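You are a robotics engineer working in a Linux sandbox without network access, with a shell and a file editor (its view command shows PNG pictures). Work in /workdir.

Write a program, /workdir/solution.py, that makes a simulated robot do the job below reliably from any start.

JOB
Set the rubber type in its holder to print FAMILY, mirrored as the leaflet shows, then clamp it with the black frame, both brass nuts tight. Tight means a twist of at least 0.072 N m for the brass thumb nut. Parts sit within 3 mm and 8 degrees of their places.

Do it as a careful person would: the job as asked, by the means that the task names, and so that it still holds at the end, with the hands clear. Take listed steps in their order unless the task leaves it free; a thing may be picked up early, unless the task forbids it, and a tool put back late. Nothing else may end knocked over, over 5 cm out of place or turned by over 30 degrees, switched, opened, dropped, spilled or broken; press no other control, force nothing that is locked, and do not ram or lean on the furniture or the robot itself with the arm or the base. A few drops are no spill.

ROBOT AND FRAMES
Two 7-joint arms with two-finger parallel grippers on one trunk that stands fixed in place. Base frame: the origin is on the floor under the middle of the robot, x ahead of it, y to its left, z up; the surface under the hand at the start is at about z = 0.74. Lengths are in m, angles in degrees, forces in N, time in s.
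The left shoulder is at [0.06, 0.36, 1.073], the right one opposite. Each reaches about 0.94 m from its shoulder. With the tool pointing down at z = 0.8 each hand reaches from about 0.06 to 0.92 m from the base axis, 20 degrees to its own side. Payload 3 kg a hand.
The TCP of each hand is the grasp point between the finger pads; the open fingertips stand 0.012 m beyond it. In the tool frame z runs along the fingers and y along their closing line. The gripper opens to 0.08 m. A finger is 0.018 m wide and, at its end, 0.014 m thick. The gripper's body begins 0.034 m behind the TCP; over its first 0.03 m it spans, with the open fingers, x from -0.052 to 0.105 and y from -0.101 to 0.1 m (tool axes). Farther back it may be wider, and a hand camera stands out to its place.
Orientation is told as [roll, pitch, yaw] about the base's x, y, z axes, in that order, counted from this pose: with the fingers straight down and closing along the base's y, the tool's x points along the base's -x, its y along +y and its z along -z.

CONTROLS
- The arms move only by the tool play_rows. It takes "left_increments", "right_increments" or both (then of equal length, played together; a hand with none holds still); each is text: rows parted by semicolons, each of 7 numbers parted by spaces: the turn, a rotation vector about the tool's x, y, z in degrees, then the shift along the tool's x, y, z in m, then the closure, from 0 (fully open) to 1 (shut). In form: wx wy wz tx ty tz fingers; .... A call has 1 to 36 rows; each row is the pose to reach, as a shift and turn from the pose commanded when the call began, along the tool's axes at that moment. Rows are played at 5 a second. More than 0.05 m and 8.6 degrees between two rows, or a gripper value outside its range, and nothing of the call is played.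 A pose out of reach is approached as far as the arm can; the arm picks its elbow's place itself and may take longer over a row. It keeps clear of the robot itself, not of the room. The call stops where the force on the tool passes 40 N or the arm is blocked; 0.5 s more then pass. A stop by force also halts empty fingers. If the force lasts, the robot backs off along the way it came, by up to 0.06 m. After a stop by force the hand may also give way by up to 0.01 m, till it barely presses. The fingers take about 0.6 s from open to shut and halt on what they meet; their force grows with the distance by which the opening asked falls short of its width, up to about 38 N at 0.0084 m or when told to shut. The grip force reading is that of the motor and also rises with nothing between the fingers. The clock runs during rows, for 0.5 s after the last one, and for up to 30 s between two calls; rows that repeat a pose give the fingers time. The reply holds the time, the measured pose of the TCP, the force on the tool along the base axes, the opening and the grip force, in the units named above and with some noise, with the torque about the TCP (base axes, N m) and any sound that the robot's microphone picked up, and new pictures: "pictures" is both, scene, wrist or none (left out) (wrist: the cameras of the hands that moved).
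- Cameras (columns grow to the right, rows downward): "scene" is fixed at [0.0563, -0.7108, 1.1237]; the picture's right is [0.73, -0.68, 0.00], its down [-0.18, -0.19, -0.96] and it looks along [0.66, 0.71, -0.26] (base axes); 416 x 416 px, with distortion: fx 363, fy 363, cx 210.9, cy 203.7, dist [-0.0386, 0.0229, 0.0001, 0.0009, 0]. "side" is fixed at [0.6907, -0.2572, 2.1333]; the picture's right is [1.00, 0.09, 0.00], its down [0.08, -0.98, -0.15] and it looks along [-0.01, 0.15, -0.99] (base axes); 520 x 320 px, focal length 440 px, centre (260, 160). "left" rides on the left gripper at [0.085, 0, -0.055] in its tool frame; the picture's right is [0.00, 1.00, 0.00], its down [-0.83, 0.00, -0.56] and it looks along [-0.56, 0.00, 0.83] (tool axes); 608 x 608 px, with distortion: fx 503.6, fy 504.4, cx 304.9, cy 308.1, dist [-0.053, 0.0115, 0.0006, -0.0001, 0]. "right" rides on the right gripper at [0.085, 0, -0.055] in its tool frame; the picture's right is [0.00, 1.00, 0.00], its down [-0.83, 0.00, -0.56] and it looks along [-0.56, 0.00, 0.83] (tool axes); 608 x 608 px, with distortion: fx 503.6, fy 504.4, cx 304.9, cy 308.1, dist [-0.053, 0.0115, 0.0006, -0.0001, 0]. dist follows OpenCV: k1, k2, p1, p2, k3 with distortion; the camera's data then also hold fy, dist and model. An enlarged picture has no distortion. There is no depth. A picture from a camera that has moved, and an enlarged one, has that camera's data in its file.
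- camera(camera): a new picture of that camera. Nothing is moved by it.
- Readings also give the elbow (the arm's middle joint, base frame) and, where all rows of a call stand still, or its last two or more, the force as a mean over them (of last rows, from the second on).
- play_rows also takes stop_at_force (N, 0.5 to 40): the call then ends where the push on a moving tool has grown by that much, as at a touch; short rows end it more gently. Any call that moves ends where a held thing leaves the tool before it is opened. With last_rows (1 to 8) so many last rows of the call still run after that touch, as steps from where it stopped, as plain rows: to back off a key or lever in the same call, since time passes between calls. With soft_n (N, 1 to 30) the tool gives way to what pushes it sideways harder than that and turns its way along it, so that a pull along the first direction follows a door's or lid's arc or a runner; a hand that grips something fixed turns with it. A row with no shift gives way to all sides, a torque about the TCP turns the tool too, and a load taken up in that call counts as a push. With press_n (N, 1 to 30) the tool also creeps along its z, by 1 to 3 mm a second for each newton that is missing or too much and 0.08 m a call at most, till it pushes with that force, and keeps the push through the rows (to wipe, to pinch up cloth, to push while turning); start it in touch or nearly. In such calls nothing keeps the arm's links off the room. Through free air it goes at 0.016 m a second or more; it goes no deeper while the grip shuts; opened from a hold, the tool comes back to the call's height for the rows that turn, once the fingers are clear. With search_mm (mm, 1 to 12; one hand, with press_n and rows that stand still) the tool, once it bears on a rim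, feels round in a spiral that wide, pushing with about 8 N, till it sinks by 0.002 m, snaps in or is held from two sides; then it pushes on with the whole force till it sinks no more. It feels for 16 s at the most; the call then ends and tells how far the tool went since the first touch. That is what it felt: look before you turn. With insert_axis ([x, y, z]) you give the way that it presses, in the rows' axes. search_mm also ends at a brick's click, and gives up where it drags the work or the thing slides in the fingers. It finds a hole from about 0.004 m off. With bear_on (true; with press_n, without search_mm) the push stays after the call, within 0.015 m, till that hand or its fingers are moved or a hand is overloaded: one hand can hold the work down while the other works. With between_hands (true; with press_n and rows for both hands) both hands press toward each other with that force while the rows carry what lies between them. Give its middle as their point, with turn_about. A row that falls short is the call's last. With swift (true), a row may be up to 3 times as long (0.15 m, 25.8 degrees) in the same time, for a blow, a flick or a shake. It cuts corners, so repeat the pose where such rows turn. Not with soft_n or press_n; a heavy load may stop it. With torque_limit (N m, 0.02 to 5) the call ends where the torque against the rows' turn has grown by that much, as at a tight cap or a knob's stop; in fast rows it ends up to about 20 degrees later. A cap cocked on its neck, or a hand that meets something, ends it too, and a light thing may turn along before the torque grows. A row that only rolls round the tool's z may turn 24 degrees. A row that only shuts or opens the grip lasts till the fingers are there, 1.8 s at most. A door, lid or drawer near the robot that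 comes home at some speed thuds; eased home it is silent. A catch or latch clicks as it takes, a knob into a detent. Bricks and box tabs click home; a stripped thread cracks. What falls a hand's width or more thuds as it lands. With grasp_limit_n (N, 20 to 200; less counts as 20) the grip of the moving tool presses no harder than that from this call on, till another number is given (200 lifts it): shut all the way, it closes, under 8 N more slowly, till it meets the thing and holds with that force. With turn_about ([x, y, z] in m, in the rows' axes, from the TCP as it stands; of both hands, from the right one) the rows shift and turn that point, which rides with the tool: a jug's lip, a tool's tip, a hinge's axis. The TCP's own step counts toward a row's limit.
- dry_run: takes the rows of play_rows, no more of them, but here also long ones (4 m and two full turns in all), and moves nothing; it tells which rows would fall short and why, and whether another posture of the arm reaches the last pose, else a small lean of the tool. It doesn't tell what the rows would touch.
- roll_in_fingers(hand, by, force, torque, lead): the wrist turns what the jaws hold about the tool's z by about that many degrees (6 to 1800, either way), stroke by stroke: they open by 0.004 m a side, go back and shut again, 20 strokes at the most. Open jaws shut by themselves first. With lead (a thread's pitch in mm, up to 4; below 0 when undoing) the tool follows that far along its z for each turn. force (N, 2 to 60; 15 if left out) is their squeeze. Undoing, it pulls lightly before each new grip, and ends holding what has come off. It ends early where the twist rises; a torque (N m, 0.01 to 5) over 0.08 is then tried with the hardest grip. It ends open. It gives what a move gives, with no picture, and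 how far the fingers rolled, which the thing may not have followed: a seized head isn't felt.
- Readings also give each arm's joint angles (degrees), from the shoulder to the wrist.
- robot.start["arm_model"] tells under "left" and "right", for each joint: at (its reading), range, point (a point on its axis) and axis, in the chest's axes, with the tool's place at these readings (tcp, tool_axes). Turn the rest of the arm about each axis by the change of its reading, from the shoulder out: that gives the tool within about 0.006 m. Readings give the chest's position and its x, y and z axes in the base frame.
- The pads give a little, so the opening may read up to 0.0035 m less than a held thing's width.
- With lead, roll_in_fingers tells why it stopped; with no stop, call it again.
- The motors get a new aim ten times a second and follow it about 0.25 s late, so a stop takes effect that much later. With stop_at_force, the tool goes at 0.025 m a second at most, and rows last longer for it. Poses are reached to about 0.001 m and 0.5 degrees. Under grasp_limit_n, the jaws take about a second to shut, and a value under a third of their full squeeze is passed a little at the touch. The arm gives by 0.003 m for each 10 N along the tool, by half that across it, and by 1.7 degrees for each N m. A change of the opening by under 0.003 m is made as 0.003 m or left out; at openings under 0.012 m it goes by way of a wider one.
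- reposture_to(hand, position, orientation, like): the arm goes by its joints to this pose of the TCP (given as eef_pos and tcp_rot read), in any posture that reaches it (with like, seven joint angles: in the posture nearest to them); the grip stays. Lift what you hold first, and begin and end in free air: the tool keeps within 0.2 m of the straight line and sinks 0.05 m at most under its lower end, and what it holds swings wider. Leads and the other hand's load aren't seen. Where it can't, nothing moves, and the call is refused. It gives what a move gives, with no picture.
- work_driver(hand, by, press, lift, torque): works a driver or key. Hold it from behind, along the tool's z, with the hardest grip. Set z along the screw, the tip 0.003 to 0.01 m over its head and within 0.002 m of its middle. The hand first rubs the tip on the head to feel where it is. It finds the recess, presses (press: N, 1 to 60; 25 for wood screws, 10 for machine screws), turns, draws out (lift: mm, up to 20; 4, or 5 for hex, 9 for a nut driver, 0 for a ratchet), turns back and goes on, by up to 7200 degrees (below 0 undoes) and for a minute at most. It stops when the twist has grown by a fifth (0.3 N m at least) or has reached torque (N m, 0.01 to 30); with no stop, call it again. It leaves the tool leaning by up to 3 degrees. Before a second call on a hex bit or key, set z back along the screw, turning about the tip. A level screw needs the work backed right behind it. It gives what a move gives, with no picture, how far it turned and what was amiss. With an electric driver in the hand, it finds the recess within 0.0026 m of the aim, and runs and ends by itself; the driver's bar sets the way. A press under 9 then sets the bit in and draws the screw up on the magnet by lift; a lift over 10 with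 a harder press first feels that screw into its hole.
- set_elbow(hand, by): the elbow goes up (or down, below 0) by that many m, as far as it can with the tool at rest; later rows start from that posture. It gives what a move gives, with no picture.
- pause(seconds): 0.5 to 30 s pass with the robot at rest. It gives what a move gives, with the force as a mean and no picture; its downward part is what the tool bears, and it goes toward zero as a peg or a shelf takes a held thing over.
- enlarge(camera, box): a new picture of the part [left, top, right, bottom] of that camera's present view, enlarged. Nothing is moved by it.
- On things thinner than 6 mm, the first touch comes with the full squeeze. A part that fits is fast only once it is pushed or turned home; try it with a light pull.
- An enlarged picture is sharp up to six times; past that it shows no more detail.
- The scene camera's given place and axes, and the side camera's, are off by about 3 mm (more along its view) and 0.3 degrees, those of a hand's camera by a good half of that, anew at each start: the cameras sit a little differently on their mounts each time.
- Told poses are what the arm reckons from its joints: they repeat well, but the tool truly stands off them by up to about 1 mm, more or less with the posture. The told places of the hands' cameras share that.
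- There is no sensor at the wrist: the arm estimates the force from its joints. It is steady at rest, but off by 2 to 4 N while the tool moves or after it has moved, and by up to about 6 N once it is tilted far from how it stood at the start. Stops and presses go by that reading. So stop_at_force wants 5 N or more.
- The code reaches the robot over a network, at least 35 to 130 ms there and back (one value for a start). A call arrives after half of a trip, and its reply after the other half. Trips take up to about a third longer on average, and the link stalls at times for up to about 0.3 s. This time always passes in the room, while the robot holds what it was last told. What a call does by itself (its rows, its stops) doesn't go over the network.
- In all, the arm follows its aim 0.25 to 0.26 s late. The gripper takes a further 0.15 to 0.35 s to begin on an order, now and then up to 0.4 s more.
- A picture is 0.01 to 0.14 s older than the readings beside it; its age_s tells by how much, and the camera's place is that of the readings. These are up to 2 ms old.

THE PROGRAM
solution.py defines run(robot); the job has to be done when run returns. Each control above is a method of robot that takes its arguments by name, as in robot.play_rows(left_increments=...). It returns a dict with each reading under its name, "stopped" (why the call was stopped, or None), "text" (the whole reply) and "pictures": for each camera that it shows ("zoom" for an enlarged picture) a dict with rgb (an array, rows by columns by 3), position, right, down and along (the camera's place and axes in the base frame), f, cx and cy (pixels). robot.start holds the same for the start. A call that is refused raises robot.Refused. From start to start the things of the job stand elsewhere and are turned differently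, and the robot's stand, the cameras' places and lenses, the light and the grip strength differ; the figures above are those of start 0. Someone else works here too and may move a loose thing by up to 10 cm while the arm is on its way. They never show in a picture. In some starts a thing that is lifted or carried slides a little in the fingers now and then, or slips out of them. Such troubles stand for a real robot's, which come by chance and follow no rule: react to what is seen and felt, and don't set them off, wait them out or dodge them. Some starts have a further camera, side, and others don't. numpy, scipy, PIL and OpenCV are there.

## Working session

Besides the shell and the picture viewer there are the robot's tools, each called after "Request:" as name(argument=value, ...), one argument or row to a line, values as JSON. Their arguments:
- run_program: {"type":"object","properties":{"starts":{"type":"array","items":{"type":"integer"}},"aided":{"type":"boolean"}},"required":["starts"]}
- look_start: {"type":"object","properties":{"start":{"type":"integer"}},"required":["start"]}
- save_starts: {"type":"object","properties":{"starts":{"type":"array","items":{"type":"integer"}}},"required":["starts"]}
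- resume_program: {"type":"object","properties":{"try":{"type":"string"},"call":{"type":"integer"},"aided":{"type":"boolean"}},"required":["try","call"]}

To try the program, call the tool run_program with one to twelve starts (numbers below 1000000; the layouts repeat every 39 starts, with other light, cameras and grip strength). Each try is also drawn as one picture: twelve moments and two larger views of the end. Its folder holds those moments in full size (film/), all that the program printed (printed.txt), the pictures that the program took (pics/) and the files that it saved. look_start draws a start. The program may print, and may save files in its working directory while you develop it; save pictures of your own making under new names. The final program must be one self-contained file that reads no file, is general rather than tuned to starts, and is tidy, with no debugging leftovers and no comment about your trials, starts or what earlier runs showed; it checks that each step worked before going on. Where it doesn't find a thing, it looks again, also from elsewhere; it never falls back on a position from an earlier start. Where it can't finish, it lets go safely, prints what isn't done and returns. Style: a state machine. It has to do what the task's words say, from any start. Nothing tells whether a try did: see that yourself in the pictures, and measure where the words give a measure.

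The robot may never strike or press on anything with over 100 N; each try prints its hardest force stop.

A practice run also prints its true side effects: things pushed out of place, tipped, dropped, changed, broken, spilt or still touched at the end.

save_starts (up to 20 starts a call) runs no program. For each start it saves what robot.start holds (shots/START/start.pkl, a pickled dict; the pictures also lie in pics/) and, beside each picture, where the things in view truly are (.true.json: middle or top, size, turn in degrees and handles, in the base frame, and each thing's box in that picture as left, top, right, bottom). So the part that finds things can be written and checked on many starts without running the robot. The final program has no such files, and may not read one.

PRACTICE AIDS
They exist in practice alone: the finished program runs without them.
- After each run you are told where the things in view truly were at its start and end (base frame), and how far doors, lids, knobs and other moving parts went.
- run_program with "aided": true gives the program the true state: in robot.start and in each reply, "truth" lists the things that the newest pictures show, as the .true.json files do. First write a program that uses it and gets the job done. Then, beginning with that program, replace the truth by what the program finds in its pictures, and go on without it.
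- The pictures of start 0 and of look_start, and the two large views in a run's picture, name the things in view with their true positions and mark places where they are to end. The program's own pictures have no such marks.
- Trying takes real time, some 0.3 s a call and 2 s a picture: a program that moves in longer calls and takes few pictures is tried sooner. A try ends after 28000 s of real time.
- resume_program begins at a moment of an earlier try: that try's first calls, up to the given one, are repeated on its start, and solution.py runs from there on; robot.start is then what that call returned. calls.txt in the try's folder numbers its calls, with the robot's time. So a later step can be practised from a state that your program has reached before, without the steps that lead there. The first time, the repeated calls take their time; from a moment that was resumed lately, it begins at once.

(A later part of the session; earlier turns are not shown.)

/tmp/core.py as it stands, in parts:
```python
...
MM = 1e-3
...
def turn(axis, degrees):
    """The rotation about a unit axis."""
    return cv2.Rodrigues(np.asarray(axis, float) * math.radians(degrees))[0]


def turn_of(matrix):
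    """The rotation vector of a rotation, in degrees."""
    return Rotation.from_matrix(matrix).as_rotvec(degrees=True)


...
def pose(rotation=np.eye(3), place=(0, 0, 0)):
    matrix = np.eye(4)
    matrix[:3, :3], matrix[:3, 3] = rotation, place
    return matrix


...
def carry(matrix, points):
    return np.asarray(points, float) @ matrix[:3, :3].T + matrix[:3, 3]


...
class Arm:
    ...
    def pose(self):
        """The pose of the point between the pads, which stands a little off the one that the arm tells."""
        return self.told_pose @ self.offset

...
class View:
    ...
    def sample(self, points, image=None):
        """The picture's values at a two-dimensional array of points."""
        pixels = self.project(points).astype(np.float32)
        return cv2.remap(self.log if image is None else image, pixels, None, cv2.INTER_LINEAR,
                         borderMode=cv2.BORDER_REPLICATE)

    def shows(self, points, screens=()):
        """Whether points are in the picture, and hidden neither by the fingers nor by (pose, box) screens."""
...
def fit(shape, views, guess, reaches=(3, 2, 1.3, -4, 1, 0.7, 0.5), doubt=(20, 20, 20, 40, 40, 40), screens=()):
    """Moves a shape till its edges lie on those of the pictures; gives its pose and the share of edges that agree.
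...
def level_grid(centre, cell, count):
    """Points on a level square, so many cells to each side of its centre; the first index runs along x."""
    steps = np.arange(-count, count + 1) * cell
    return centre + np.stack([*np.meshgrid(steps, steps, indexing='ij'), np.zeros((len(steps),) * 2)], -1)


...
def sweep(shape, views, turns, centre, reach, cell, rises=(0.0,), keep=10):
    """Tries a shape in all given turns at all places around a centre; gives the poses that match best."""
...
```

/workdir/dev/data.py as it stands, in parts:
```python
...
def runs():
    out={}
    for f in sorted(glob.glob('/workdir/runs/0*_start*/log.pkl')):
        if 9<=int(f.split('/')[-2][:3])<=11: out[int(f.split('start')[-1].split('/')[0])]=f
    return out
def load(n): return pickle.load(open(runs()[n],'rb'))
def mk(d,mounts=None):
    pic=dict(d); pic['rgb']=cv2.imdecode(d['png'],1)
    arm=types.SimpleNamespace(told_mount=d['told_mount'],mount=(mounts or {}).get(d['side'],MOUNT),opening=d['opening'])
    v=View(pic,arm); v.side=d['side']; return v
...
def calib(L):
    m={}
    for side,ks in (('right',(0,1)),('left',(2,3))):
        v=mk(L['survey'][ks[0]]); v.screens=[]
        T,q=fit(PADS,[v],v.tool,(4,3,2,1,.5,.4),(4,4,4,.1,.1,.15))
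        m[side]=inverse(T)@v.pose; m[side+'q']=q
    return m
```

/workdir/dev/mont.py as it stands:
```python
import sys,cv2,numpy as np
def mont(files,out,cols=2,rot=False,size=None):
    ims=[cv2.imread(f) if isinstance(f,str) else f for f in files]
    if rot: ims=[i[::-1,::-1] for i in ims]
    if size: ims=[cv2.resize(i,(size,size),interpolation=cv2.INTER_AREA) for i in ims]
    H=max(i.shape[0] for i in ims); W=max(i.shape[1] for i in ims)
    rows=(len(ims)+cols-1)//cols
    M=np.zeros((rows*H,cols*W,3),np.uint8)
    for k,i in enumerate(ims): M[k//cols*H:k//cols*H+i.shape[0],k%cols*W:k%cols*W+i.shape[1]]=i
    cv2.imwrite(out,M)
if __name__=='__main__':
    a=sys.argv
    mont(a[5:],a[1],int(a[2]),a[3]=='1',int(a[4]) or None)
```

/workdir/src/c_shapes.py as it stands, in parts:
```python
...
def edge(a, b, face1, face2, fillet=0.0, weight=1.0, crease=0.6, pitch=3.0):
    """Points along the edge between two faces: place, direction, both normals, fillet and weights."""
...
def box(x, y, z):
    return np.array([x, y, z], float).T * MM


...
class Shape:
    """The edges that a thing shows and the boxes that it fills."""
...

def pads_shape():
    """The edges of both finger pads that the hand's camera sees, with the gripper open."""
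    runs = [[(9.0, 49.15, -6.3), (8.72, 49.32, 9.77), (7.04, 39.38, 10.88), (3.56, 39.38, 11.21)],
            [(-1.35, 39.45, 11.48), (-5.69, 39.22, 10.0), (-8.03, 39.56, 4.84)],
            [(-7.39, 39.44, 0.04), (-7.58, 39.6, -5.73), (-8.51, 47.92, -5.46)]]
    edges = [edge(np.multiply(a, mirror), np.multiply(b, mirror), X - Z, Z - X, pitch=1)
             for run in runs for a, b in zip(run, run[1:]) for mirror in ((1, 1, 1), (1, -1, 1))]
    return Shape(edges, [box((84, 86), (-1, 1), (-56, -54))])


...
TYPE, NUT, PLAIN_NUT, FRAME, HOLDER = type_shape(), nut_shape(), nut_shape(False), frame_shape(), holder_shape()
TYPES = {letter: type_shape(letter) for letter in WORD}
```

View /tmp/m.png

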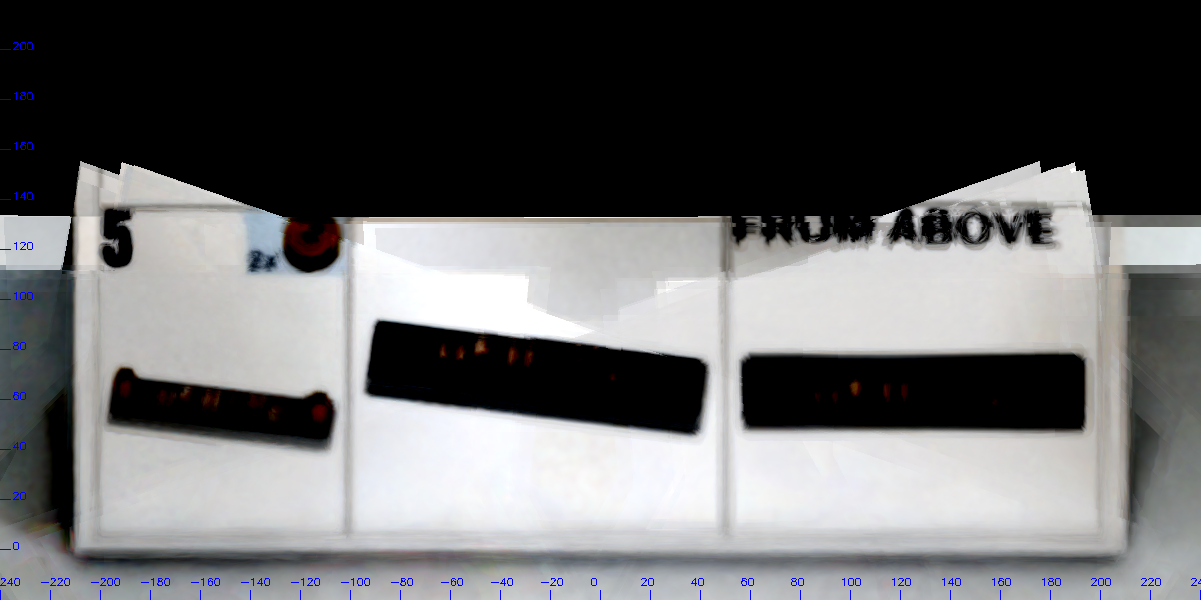

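```bash
cd /workdir; python - <<'E'
import re
s=open('src/c_shapes.py').read()
s=s.replace('''def pads_shape():''','''def leaflet_shape():
    """The leaflet on its easel, with its lowest row of drawings; the origin is on the table under its front edge."""
    slope = pose(turn(X, 60), (0, 0, 5.7))
    drawings = [[(58, 50), (192.4, 50), (192.4, 76), (58, 76)], [(-93, 62), (38, 47), (41, 74.5), (-91, 89.5)]]
    lines = [pair for corners in drawings for pair in zip(corners, corners[1:] + corners[:1])]
    lines += [((x, 6), (x, 110)) for x in (-210.5, -101, 50.4, 210.5)] + [((-210, -1.5), (210, -1.5))]
    facing = slope[:3, 2]
    edges = [edge(*carry(slope, [(*a, 0), (*b, 0)]), facing, facing, crease=1, pitch=8) for a, b in lines]
    return Shape(edges, [box((-212, 212), (0, 60), (0, 100))])


def pads_shape():''')
s=s.replace("TYPES = {letter","LEAFLET = leaflet_shape()\nTYPES = {letter")
open('src/c_shapes.py','w').write(s)
s=open('src/e_parts.py').read()
s=re.sub(r"    global DBG.*\n","",s)
open('src/e_parts.py','w').write(s)
E
cd dev; cat > t_lf2.py <<'E'
from data import *
for n in runs():
    L=load(n); m=calib(L)
    tr={k:[t for t in L['truth'] if k in t['name']][0] for k in ('leaf','frame','holder')}
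    H=np.array(tr['holder']['centre']); H[2]=0.765
    vs=[mk(d,m) for d in [L['first'],L['survey'][0],L['survey'][2]]]
    t0=time.time()
    c=sweep(LEAFLET,vs,[turn(Z,y) for y in np.arange(-98,-81,1.5)],H+[0.23,0,0.025],0.13,3*MM,keep=3)
    R=[fit(LEAFLET,vs,T,(5,3,2),(10,10,0.5,.1,.1,3)) for T in c]
    T,q=max(R,key=lambda e:e[1])
    t=tr['leaf']; G=pose(turn(Z,t['yaw']),[*t['centre'][:2],0.74])@pose(place=[0,-0.0955,0])
    print(n,'leaf',(1000*(T[:3,3]-G[:3,3])).round(1),turn_of(T[:3,:3]@G[:3,:3].T).round(1),[round(float(r[1]),2) for r in R],round(time.time()-t0,1),end=' | ')
    t0=time.time()
    c=sweep(FRAME,vs[:1],[turn(Z,y) for y in np.arange(0,180,3)],H+[0.02,0,-0.012],0.25,3*MM,keep=4)
    R=[fit(FRAME,vs,T,(5,3,2,1),(10,10,3,1,1,5)) for T in c]
    T,q=max(R,key=lambda e:e[1])
    t=tr['frame']; G=pose(turn(Z,t['yaw']%180),[*t['centre'][:2],0.749])
    print('frame',(1000*(T[:3,3]-G[:3,3])).round(1),turn_of(T[:3,:3]@G[:3,:3].T).round(1),[round(float(r[1]),2) for r in R],round(time.time()-t0,1))
E
python t_lf2.py
cat > t_cue.py <<'E'
from data import *
def cue(v,grid,screens):
    flat=v.sample(grid); r,g,b=flat.transpose(2,0,1)
    ch=np.dstack([g*0.6,(r-g)*1.5,(g-b)*1.5])
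    dx,dy=(cv2.Sobel(ch,cv2.CV_32F,*o)/8 for o in ((0,1),(1,0)))
    ok=v.shows(grid,screens)
    ok=cv2.erode(ok.astype(np.uint8),np.ones((3,3)))
    mag=np.sqrt((dx*dx+dy*dy).sum(2))
    w=ok*np.clip(mag-0.008,0,0.05)/0.05/(mag**2+1e-9)
    xx,yy,xy=(cv2.GaussianBlur(((a*b).sum(2)*w).astype(np.float32),(0,0),5) for a,b in ((dx,dx),(dy,dy),(dx,dy)))
    return (xx+yy-np.hypot(xx-yy,2*xy)),cv2.GaussianBlur(ok.astype(np.float32),(0,0),5)
ims=[]
for n in runs():
    L=load(n); m=calib(L)
    tr={k:[t for t in L['truth'] if k in t['name']][0] for k in ('leaf','frame','holder')}
    H=np.array(tr['holder']['centre']); H[2]=0.765
    t=tr['leaf']; G=pose(turn(Z,t['yaw']),[*t['centre'][:2],0.74])@pose(place=[0,-0.0955,0])
    t=tr['frame']; F=pose(turn(Z,t['yaw']%180),[*t['centre'][:2],0.749])
    screens=[(G,box((-216,216),(-3,200),(0,300))),(F,box((-130,130),(-27,27),(0,12))),(pose(turn(Z,-90),H),box((-139,139),(-39,39),(-16,-3))),(pose(turn(Z,-90),H),box((-131,131),(-31,31),(-16,3)))]
    grid=level_grid(H+[0,0,-0.007],2*MM,220)[70:340]
    S=[cue(mk(d,m),grid,screens) for d in [L['first']]+L['survey']]
    M=sum(s for s,w in S)/(sum(w for s,w in S)+0.5)
    pk=np.argwhere((M==cv2.dilate(M,np.ones((13,13))))&(M>0.03))
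    parts=[t for t in L['truth'] if 'nut' in t['name'] or ('type ' in t['name'] and len(t['name'])==13)]
    C=np.array([t['centre'] for t in parts]); out=[]; got=set()
    for i,j in sorted(pk,key=lambda p:-M[p[0],p[1]]):
        d=np.linalg.norm((C-grid[i,j])[:,:2],axis=1); k=d.argmin()
        if d[k]<0.025: out.append(f"{M[i,j]:.2f}:{parts[k]['name'][-1]}{d[k]*1000:.0f}"); got.add(k)
        else: out.append(f"{M[i,j]:.2f}*({(grid[i,j]-H)[0]:.2f},{(grid[i,j]-H)[1]:.2f})")
    print(n,len(got),' '.join(out))
    ims.append(cv2.cvtColor(np.clip(M*600,0,255).astype(np.uint8)[::-1,::-1].copy(),cv2.COLOR_GRAY2BGR))
mont(ims,'/tmp/m.png',4)
E
python t_cue.py
```

```text
1 leaf [-0.5 -0.2 -0. ] [-0.  0. -0.] [0.73, 0.65, 0.73] 5.8 | frame [-0.   0.8 -1.3] [0.3 0.1 0.2] [0.97, 0.97, 0.38, 0.97] 2.1
25 leaf [ 3.9  0.5 -0.4] [-0.  -0.   0.2] [0.77, 0.75, 0.66] 5.8 | frame [3.1 0.9 0.3] [-0.4 -0.2 -0.2] [0.92, 0.32, 0.92, 0.92] 2.0
0 leaf [-0.9  1.3  0. ] [-0.   0.  -0.3] [0.76, 0.76, 0.66] 5.7 | frame [ 0.2  2.6 -1.5] [-0.1  0.  -0.3] [0.96, 0.96, 0.51, 0.45] 1.9
10 leaf [-2.  -0.1  0.5] [-0.   0.  -0.1] [0.79, 0.74, 0.78] 5.5 | frame [ 0.5 -0.1 -3.5] [-0.1 -0.7 -0.1] [0.96, 0.96, 0.96, 0.33] 2.2
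14 leaf [ 1.2 -0.3 -0.3] [-0.   0.  -0.2] [0.8, 0.72, 0.79] 5.9 | frame [ 0.8 -0.2 -0.1] [-0.1 -0.  -0.2] [0.93, 0.33, 0.93, 0.93] 2.3
15 leaf [ 1.6 -0.5  0.3] [-0.  0.  0.] [0.69, 0.67, 0.76] 6.2 | frame [ 2.5 -0.  -2.2] [-0.  -0.6 -0.1] [0.97, 0.82, 0.97, 0.31] 2.2
19 leaf [-0.6 -0.1  0.1] [-0.   0.   0.2] [0.78, 0.77, 0.78] 6.0 | frame [ 0.7  0.3 -1.3] [ 0.3 -0.4  0.2] [0.96, 0.96, 0.95, 0.33] 2.2
21 leaf [-3.7  0.1  0.1] [-0.   0.  -0.9] [0.69, 0.71, 0.65] 6.1 | frame [-0.3  1.2 -1.7] [0.5 0.2 0.2] [0.98, 0.98, 0.98, 0.39] 2.1
22 leaf [ 1.2  3.5 -0.2] [-0.  -0.  -0.5] [0.79, 0.8, 0.81] 6.1 | frame [ 0.9  2.9 -1.1] [0.2 0.1 0.1] [0.97, 0.97, 0.97, 0.33] 2.1
23 leaf [ 0.2 -2.5  0.1] [-0.   0.   0.3] [0.79, 0.78, 0.62] 5.8 | frame [ 0.9  0.2 -1.7] [-0.2 -0.1  0.2] [0.29, 0.93, 0.93, 0.35] 2.1
3 leaf [ 2.8  0.8 -0.1] [-0.   0.   0.1] [0.79, 0.76, 0.65] 4.8 | frame [1.8 0.5 0.3] [ 0.5 -0.3  0.3] [0.84, 0.28, 0.84, 0.84] 1.8
4 leaf [ 1.3 -0.3  0.5] [0.  0.  0.7] [0.77, 0.76, 0.75] 5.2 | frame [ 0.6  1.2 -0.3] [ 0.1 -0.   0.2] [0.97, 0.31, 0.97, 0.97] 1.8
5 leaf [ 1.5  0.6 -0.2] [ 0. -0.  0.] [0.77, 0.76, 0.76] 4.9 | frame [ 1.9  2.7 -1.6] [ 0.3 -0.4  0.2] [0.96, 0.96, 0.96, 0.36] 1.7
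9 leaf [-1.1  0.9  0.5] [-0.  0. -0.] [0.82, 0.69, 0.81] 4.6 | frame [ 0.2 -0.4 -1.9] [ 0.3  0.6 -0.4] [0.55, 0.34, 0.93, 0.46] 1.6
1 7 0.67:t6 0.65:a8 0.64*(0.16,0.06) 0.63:m6 0.63:a11 0.63:t5 0.62:i23 0.60:l8 0.58:i18 0.51:f12 0.51:f13 0.33*(0.03,-0.30) 0.32*(-0.09,-0.30) 0.31*(0.14,0.30) 0.30*(-0.09,0.30) 0.30*(0.14,-0.30) 0.29*(-0.01,-0.22) 0.27*(0.01,0.29) 0.21*(0.01,0.14) 0.21*(0.08,0.29) 0.21*(0.10,0.14) 0.20*(0.09,-0.29) 0.20*(0.10,-0.13) 0.20*(0.20,0.21) 0.18*(0.12,0.13) 0.17*(-0.03,0.14) 0.14*(0.02,-0.14) 0.14*(0.20,-0.21) 0.12*(-0.03,-0.14) 0.08*(0.07,0.26) 0.08*(0.07,0.22) 0.05*(0.06,0.07) 0.05*(-0.05,-0.06) 0.05*(-0.04,-0.01) 0.05*(0.04,-0.00) 0.05*(-0.04,0.03) 0.04*(-0.07,0.11) 0.04*(-0.09,0.01) 0.04*(0.05,-0.04) 0.04*(0.13,-0.26) 0.04*(-0.08,0.04) 0.04*(0.13,-0.21) 0.04*(0.19,-0.13) 0.04*(0.06,-0.08)
25 8 0.65:t9 0.64:t1 0.64:a14 0.64:l4 0.62:y8 0.62:y15 0.59:m4 0.57*(0.20,-0.11) 0.57:l17 0.55:f17 0.54:f15 0.49:i17 0.34*(0.14,0.30) 0.32*(0.04,-0.30) 0.30*(-0.09,-0.30) 0.29*(0.01,0.30) 0.22*(0.09,0.29) 0.20*(0.10,0.14) 0.20*(0.12,0.13) 0.19*(0.10,-0.29) 0.17*(0.10,-0.13) 0.16*(-0.03,0.14) 0.10*(0.12,0.26) 0.10*(0.08,0.25) 0.10*(0.11,0.22) 0.10*(0.02,-0.14) 0.08*(0.20,-0.20) 0.08*(0.13,0.18) 0.05*(0.19,0.09) 0.04*(0.05,-0.01) 0.04*(0.14,0.40) 0.04*(-0.04,-0.01) 0.04*(-0.04,0.04) 0.04*(-0.08,0.10) 0.04*(0.05,0.03) 0.03*(-0.08,0.05) 0.03*(0.09,0.41) 0.03*(0.10,0.34) 0.03*(0.24,0.35) 0.03*(0.03,0.39) 0.03*(0.04,0.36) 0.03*(0.19,-0.01)
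0 8 0.64:f9 0.64:l14 0.62:i10 0.61:l7 0.61:t1 0.61:t5 0.58:a5 0.57:m3 0.56:y14 0.54:y16 0.46:i20 0.30*(-0.09,-0.30) 0.30*(0.03,-0.30) 0.29*(-0.09,0.30) 0.20*(0.01,0.30) 0.17*(-0.03,0.30) 0.17*(0.10,-0.11) 0.16*(0.02,0.14) 0.16*(-0.03,0.13) 0.16*(0.19,0.25) 0.13*(0.18,-0.17) 0.06*(0.02,-0.14) 0.03*(0.17,0.08)
10 8 0.69:f15 0.67:m2 0.65:i9 0.64:t2 0.63:t6 0.63:y6 0.62:l11 0.58:a12 0.58:a9 0.51:i15 0.36*(-0.09,0.31) 0.35*(0.14,0.30) 0.29*(0.14,-0.30) 0.29*(-0.09,-0.30) 0.28*(0.03,-0.30) 0.25*(0.09,0.12) 0.24*(0.12,0.13) 0.24*(0.09,-0.12) 0.24*(0.20,0.21) 0.20*(-0.03,0.13) 0.20*(0.01,0.15) 0.19*(0.20,-0.21) 0.15*(0.12,-0.12) 0.14*(0.12,0.24) 0.10*(0.02,0.25) 0.09*(0.02,0.22) 0.07*(-0.06,0.34) 0.06*(0.19,0.15) 0.05*(-0.04,0.01) 0.05*(-0.04,0.05) 0.05*(0.05,0.01) 0.05*(-0.08,0.07) 0.04*(-0.08,0.13) 0.04*(-0.08,0.02) 0.04*(-0.05,0.41) 0.04*(0.24,0.33) 0.04*(0.11,0.42) 0.04*(-0.05,-0.07) 0.03*(0.13,0.36) 0.03*(0.19,-0.13) 0.03*(0.04,0.43) 0.03*(0.19,-0.06)
14 8 0.69:m6 0.69:t3 0.66:f19 0.66:t8 0.65:a1 0.62:y10 0.59:f2 0.58:l13 0.58:i21 0.52:i14 0.31*(0.14,0.30) 0.30*(-0.09,-0.30) 0.29*(0.03,-0.30) 0.27*(-0.09,0.30) 0.19*(0.10,0.29) 0.19*(0.09,-0.12) 0.18*(0.02,0.14) 0.18*(0.10,-0.29) 0.17*(0.20,-0.23) 0.16*(-0.03,0.14) 0.13*(0.02,-0.14) 0.12*(0.20,0.19) 0.08*(-0.03,-0.13)
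15 8 0.69:f16 0.64:m11 0.64:t6 0.64:a6 0.62:m10 0.62:t1 0.59:l9 0.55:i16 0.54:y7 0.50:y21 0.50:i18 0.49:f19 0.47:f20 0.33*(0.14,0.30) 0.33*(-0.09,0.30) 0.30*(0.14,-0.30) 0.30*(-0.09,-0.30) 0.22*(0.12,0.13) 0.21*(-0.03,0.14) 0.21*(0.01,0.15) 0.21*(0.09,0.12) 0.19*(0.10,-0.13) 0.18*(0.03,-0.14) 0.17*(0.21,0.19) 0.17*(0.09,0.29) 0.11*(-0.03,0.42) 0.10*(-0.03,-0.13)
19 8 0.67:t9 0.64:f4 0.62:y6 0.61:a7 0.60:i17 0.56:l10 0.55:l11 0.52:m17 0.51:t6 0.50:m15 0.38*(0.03,-0.30) 0.34*(-0.09,-0.30) 0.29*(0.14,-0.30) 0.29*(0.14,0.30) 0.28*(-0.09,0.30) 0.28*(0.09,-0.13) 0.23*(0.01,0.30) 0.21*(0.02,-0.14) 0.20*(0.10,-0.29) 0.20*(-0.03,-0.15) 0.20*(0.09,0.12) 0.18*(0.12,0.13) 0.17*(0.09,0.29) 0.16*(0.01,0.14) 0.15*(-0.03,0.13) 0.13*(0.12,-0.13) 0.06*(0.17,0.15) 0.04*(-0.04,0.02) 0.04*(-0.04,-0.00) 0.03*(0.18,0.10)
21 8 0.65:m3 0.64:a8 0.62:y9 0.61:t5 0.60:l7 0.58:f7 0.58:i12 0.57:i13 0.52:t11 0.48:y17 0.31*(-0.09,-0.30) 0.30*(0.13,-0.30) 0.30*(0.03,-0.30) 0.30*(0.14,0.30) 0.22*(0.09,0.12) 0.20*(0.20,-0.23) 0.19*(0.21,0.19) 0.18*(-0.03,0.13) 0.18*(0.02,0.14) 0.17*(0.09,0.29) 0.15*(0.09,-0.13) 0.13*(0.02,-0.14) 0.10*(-0.03,-0.14) 0.05*(-0.04,-0.10) 0.04*(-0.04,-0.05) 0.04*(0.19,-0.17) 0.04*(0.19,-0.08) 0.04*(0.19,0.04) 0.04*(-0.04,0.02) 0.04*(0.04,-0.03) 0.03*(0.06,0.01) 0.03*(0.06,0.04)
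22 8 0.65:m4 0.65:y8 0.64:a14 0.63:t1 0.63:a7 0.62:i6 0.60:t2 0.56:f2 0.52:l14 0.49:i21 0.32*(0.14,0.31) 0.30*(0.03,-0.30) 0.28*(0.14,-0.30) 0.28*(-0.09,0.30) 0.27*(0.12,0.13) 0.27*(-0.07,0.30) 0.25*(-0.09,-0.30) 0.24*(0.02,0.15) 0.23*(-0.03,0.14) 0.22*(0.09,0.12) 0.20*(-0.07,-0.29) 0.19*(0.10,0.15) 0.18*(0.09,-0.29) 0.16*(0.09,0.30) 0.15*(-0.02,-0.29) 0.13*(0.20,-0.13) 0.12*(0.18,0.28) 0.07*(0.02,-0.14) 0.06*(-0.03,-0.14)
23 8 0.68:m8 0.67:a6 0.65:f5 0.64:t2 0.63:l8 0.63:y7 0.63:t3 0.62:l8 0.52:i16 0.52:i20 0.47:i13 0.46:i18 0.40*(0.14,0.30) 0.30*(-0.09,0.30) 0.30*(0.14,-0.30) 0.30*(-0.09,-0.30) 0.29*(0.10,-0.11) 0.24*(0.16,0.19) 0.23*(0.09,-0.30) 0.22*(-0.00,0.34) 0.22*(-0.02,0.14) 0.22*(0.18,0.19) 0.20*(0.15,0.14) 0.19*(0.21,0.22) 0.18*(0.02,0.14) 0.16*(0.03,-0.24) 0.15*(0.02,-0.14) 0.13*(-0.04,0.34) 0.08*(-0.00,0.41) 0.08*(-0.03,-0.13) 0.04*(0.00,-0.44) 0.04*(0.05,-0.43) 0.03*(-0.03,-0.44)
3 8 0.67:l12 0.65:t6 0.65:a6 0.65:f17 0.62:i15 0.61:y4 0.60:t3 0.58:l15 0.54:m15 0.52:i14 0.51:m22 0.49:y21 0.35*(-0.09,0.30) 0.31*(-0.09,-0.30) 0.29*(0.03,-0.30) 0.28*(0.13,0.30) 0.23*(0.09,0.12) 0.22*(-0.03,0.13) 0.20*(0.01,0.14) 0.17*(0.10,-0.13) 0.15*(0.10,-0.29) 0.12*(0.02,-0.14) 0.08*(0.20,-0.21) 0.03*(-0.04,-0.02) 0.03*(0.19,0.09)
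4 8 0.68:f12 0.62:t8 0.62:t2 0.61:a7 0.60*(0.13,0.32) 0.59:y6 0.57:l5 0.54:a17 0.54:i23 0.50:m5 0.44:i18 0.30*(0.03,-0.30) 0.29*(0.14,-0.30) 0.28*(-0.09,-0.30) 0.27*(0.01,0.30) 0.26*(-0.09,0.30) 0.22*(-0.07,0.30) 0.21*(0.01,0.14) 0.21*(0.12,0.13) 0.20*(-0.03,0.13) 0.19*(0.09,0.12) 0.19*(0.10,0.14) 0.19*(0.21,0.19) 0.18*(0.09,-0.29) 0.10*(0.02,-0.14) 0.07*(-0.03,-0.14)
5 8 0.68:l2 0.68:m9 0.66:f5 0.65:t7 0.64:y6 0.61:a23 0.60:t4 0.51:i14 0.50:i8 0.34*(0.04,0.29) 0.34*(-0.09,-0.30) 0.34*(0.14,0.30) 0.34*(0.01,0.30) 0.33*(-0.09,0.30) 0.32*(0.03,-0.30) 0.29*(0.14,-0.30) 0.24*(0.10,0.29) 0.23*(0.10,0.14) 0.21*(-0.03,0.14) 0.20*(0.12,0.13) 0.20*(0.10,-0.13) 0.19*(0.02,0.14) 0.18*(-0.02,0.44) 0.18*(0.10,-0.29) 0.15*(0.20,0.21) 0.12*(0.20,-0.21) 0.10*(-0.03,-0.14) 0.09*(0.02,-0.14) 0.05*(0.13,0.21) 0.05*(0.13,0.24) 0.04*(-0.03,-0.43) 0.04*(0.19,0.13)
9 8 0.67:t4 0.66:a8 0.62:y6 0.62:m4 0.61:f12 0.60:l9 0.59:t14 0.59:l10 0.55:i11 0.49:i15 0.32*(0.14,0.30) 0.32*(0.03,-0.30) 0.30*(0.01,0.30) 0.30*(0.14,0.09) 0.29*(-0.09,-0.30) 0.28*(-0.09,0.30) 0.23*(0.20,0.21) 0.21*(0.02,0.15) 0.21*(-0.03,0.13) 0.19*(0.09,-0.30) 0.18*(0.13,-0.18) 0.18*(0.02,-0.14) 0.18*(0.09,0.30) 0.17*(0.20,-0.21) 0.13*(-0.03,-0.13) 0.04*(-0.04,-0.01) 0.04*(0.11,0.03) 0.03*(0.19,-0.02) 0.03*(0.07,0.25) 0.03*(0.13,0.25)
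```

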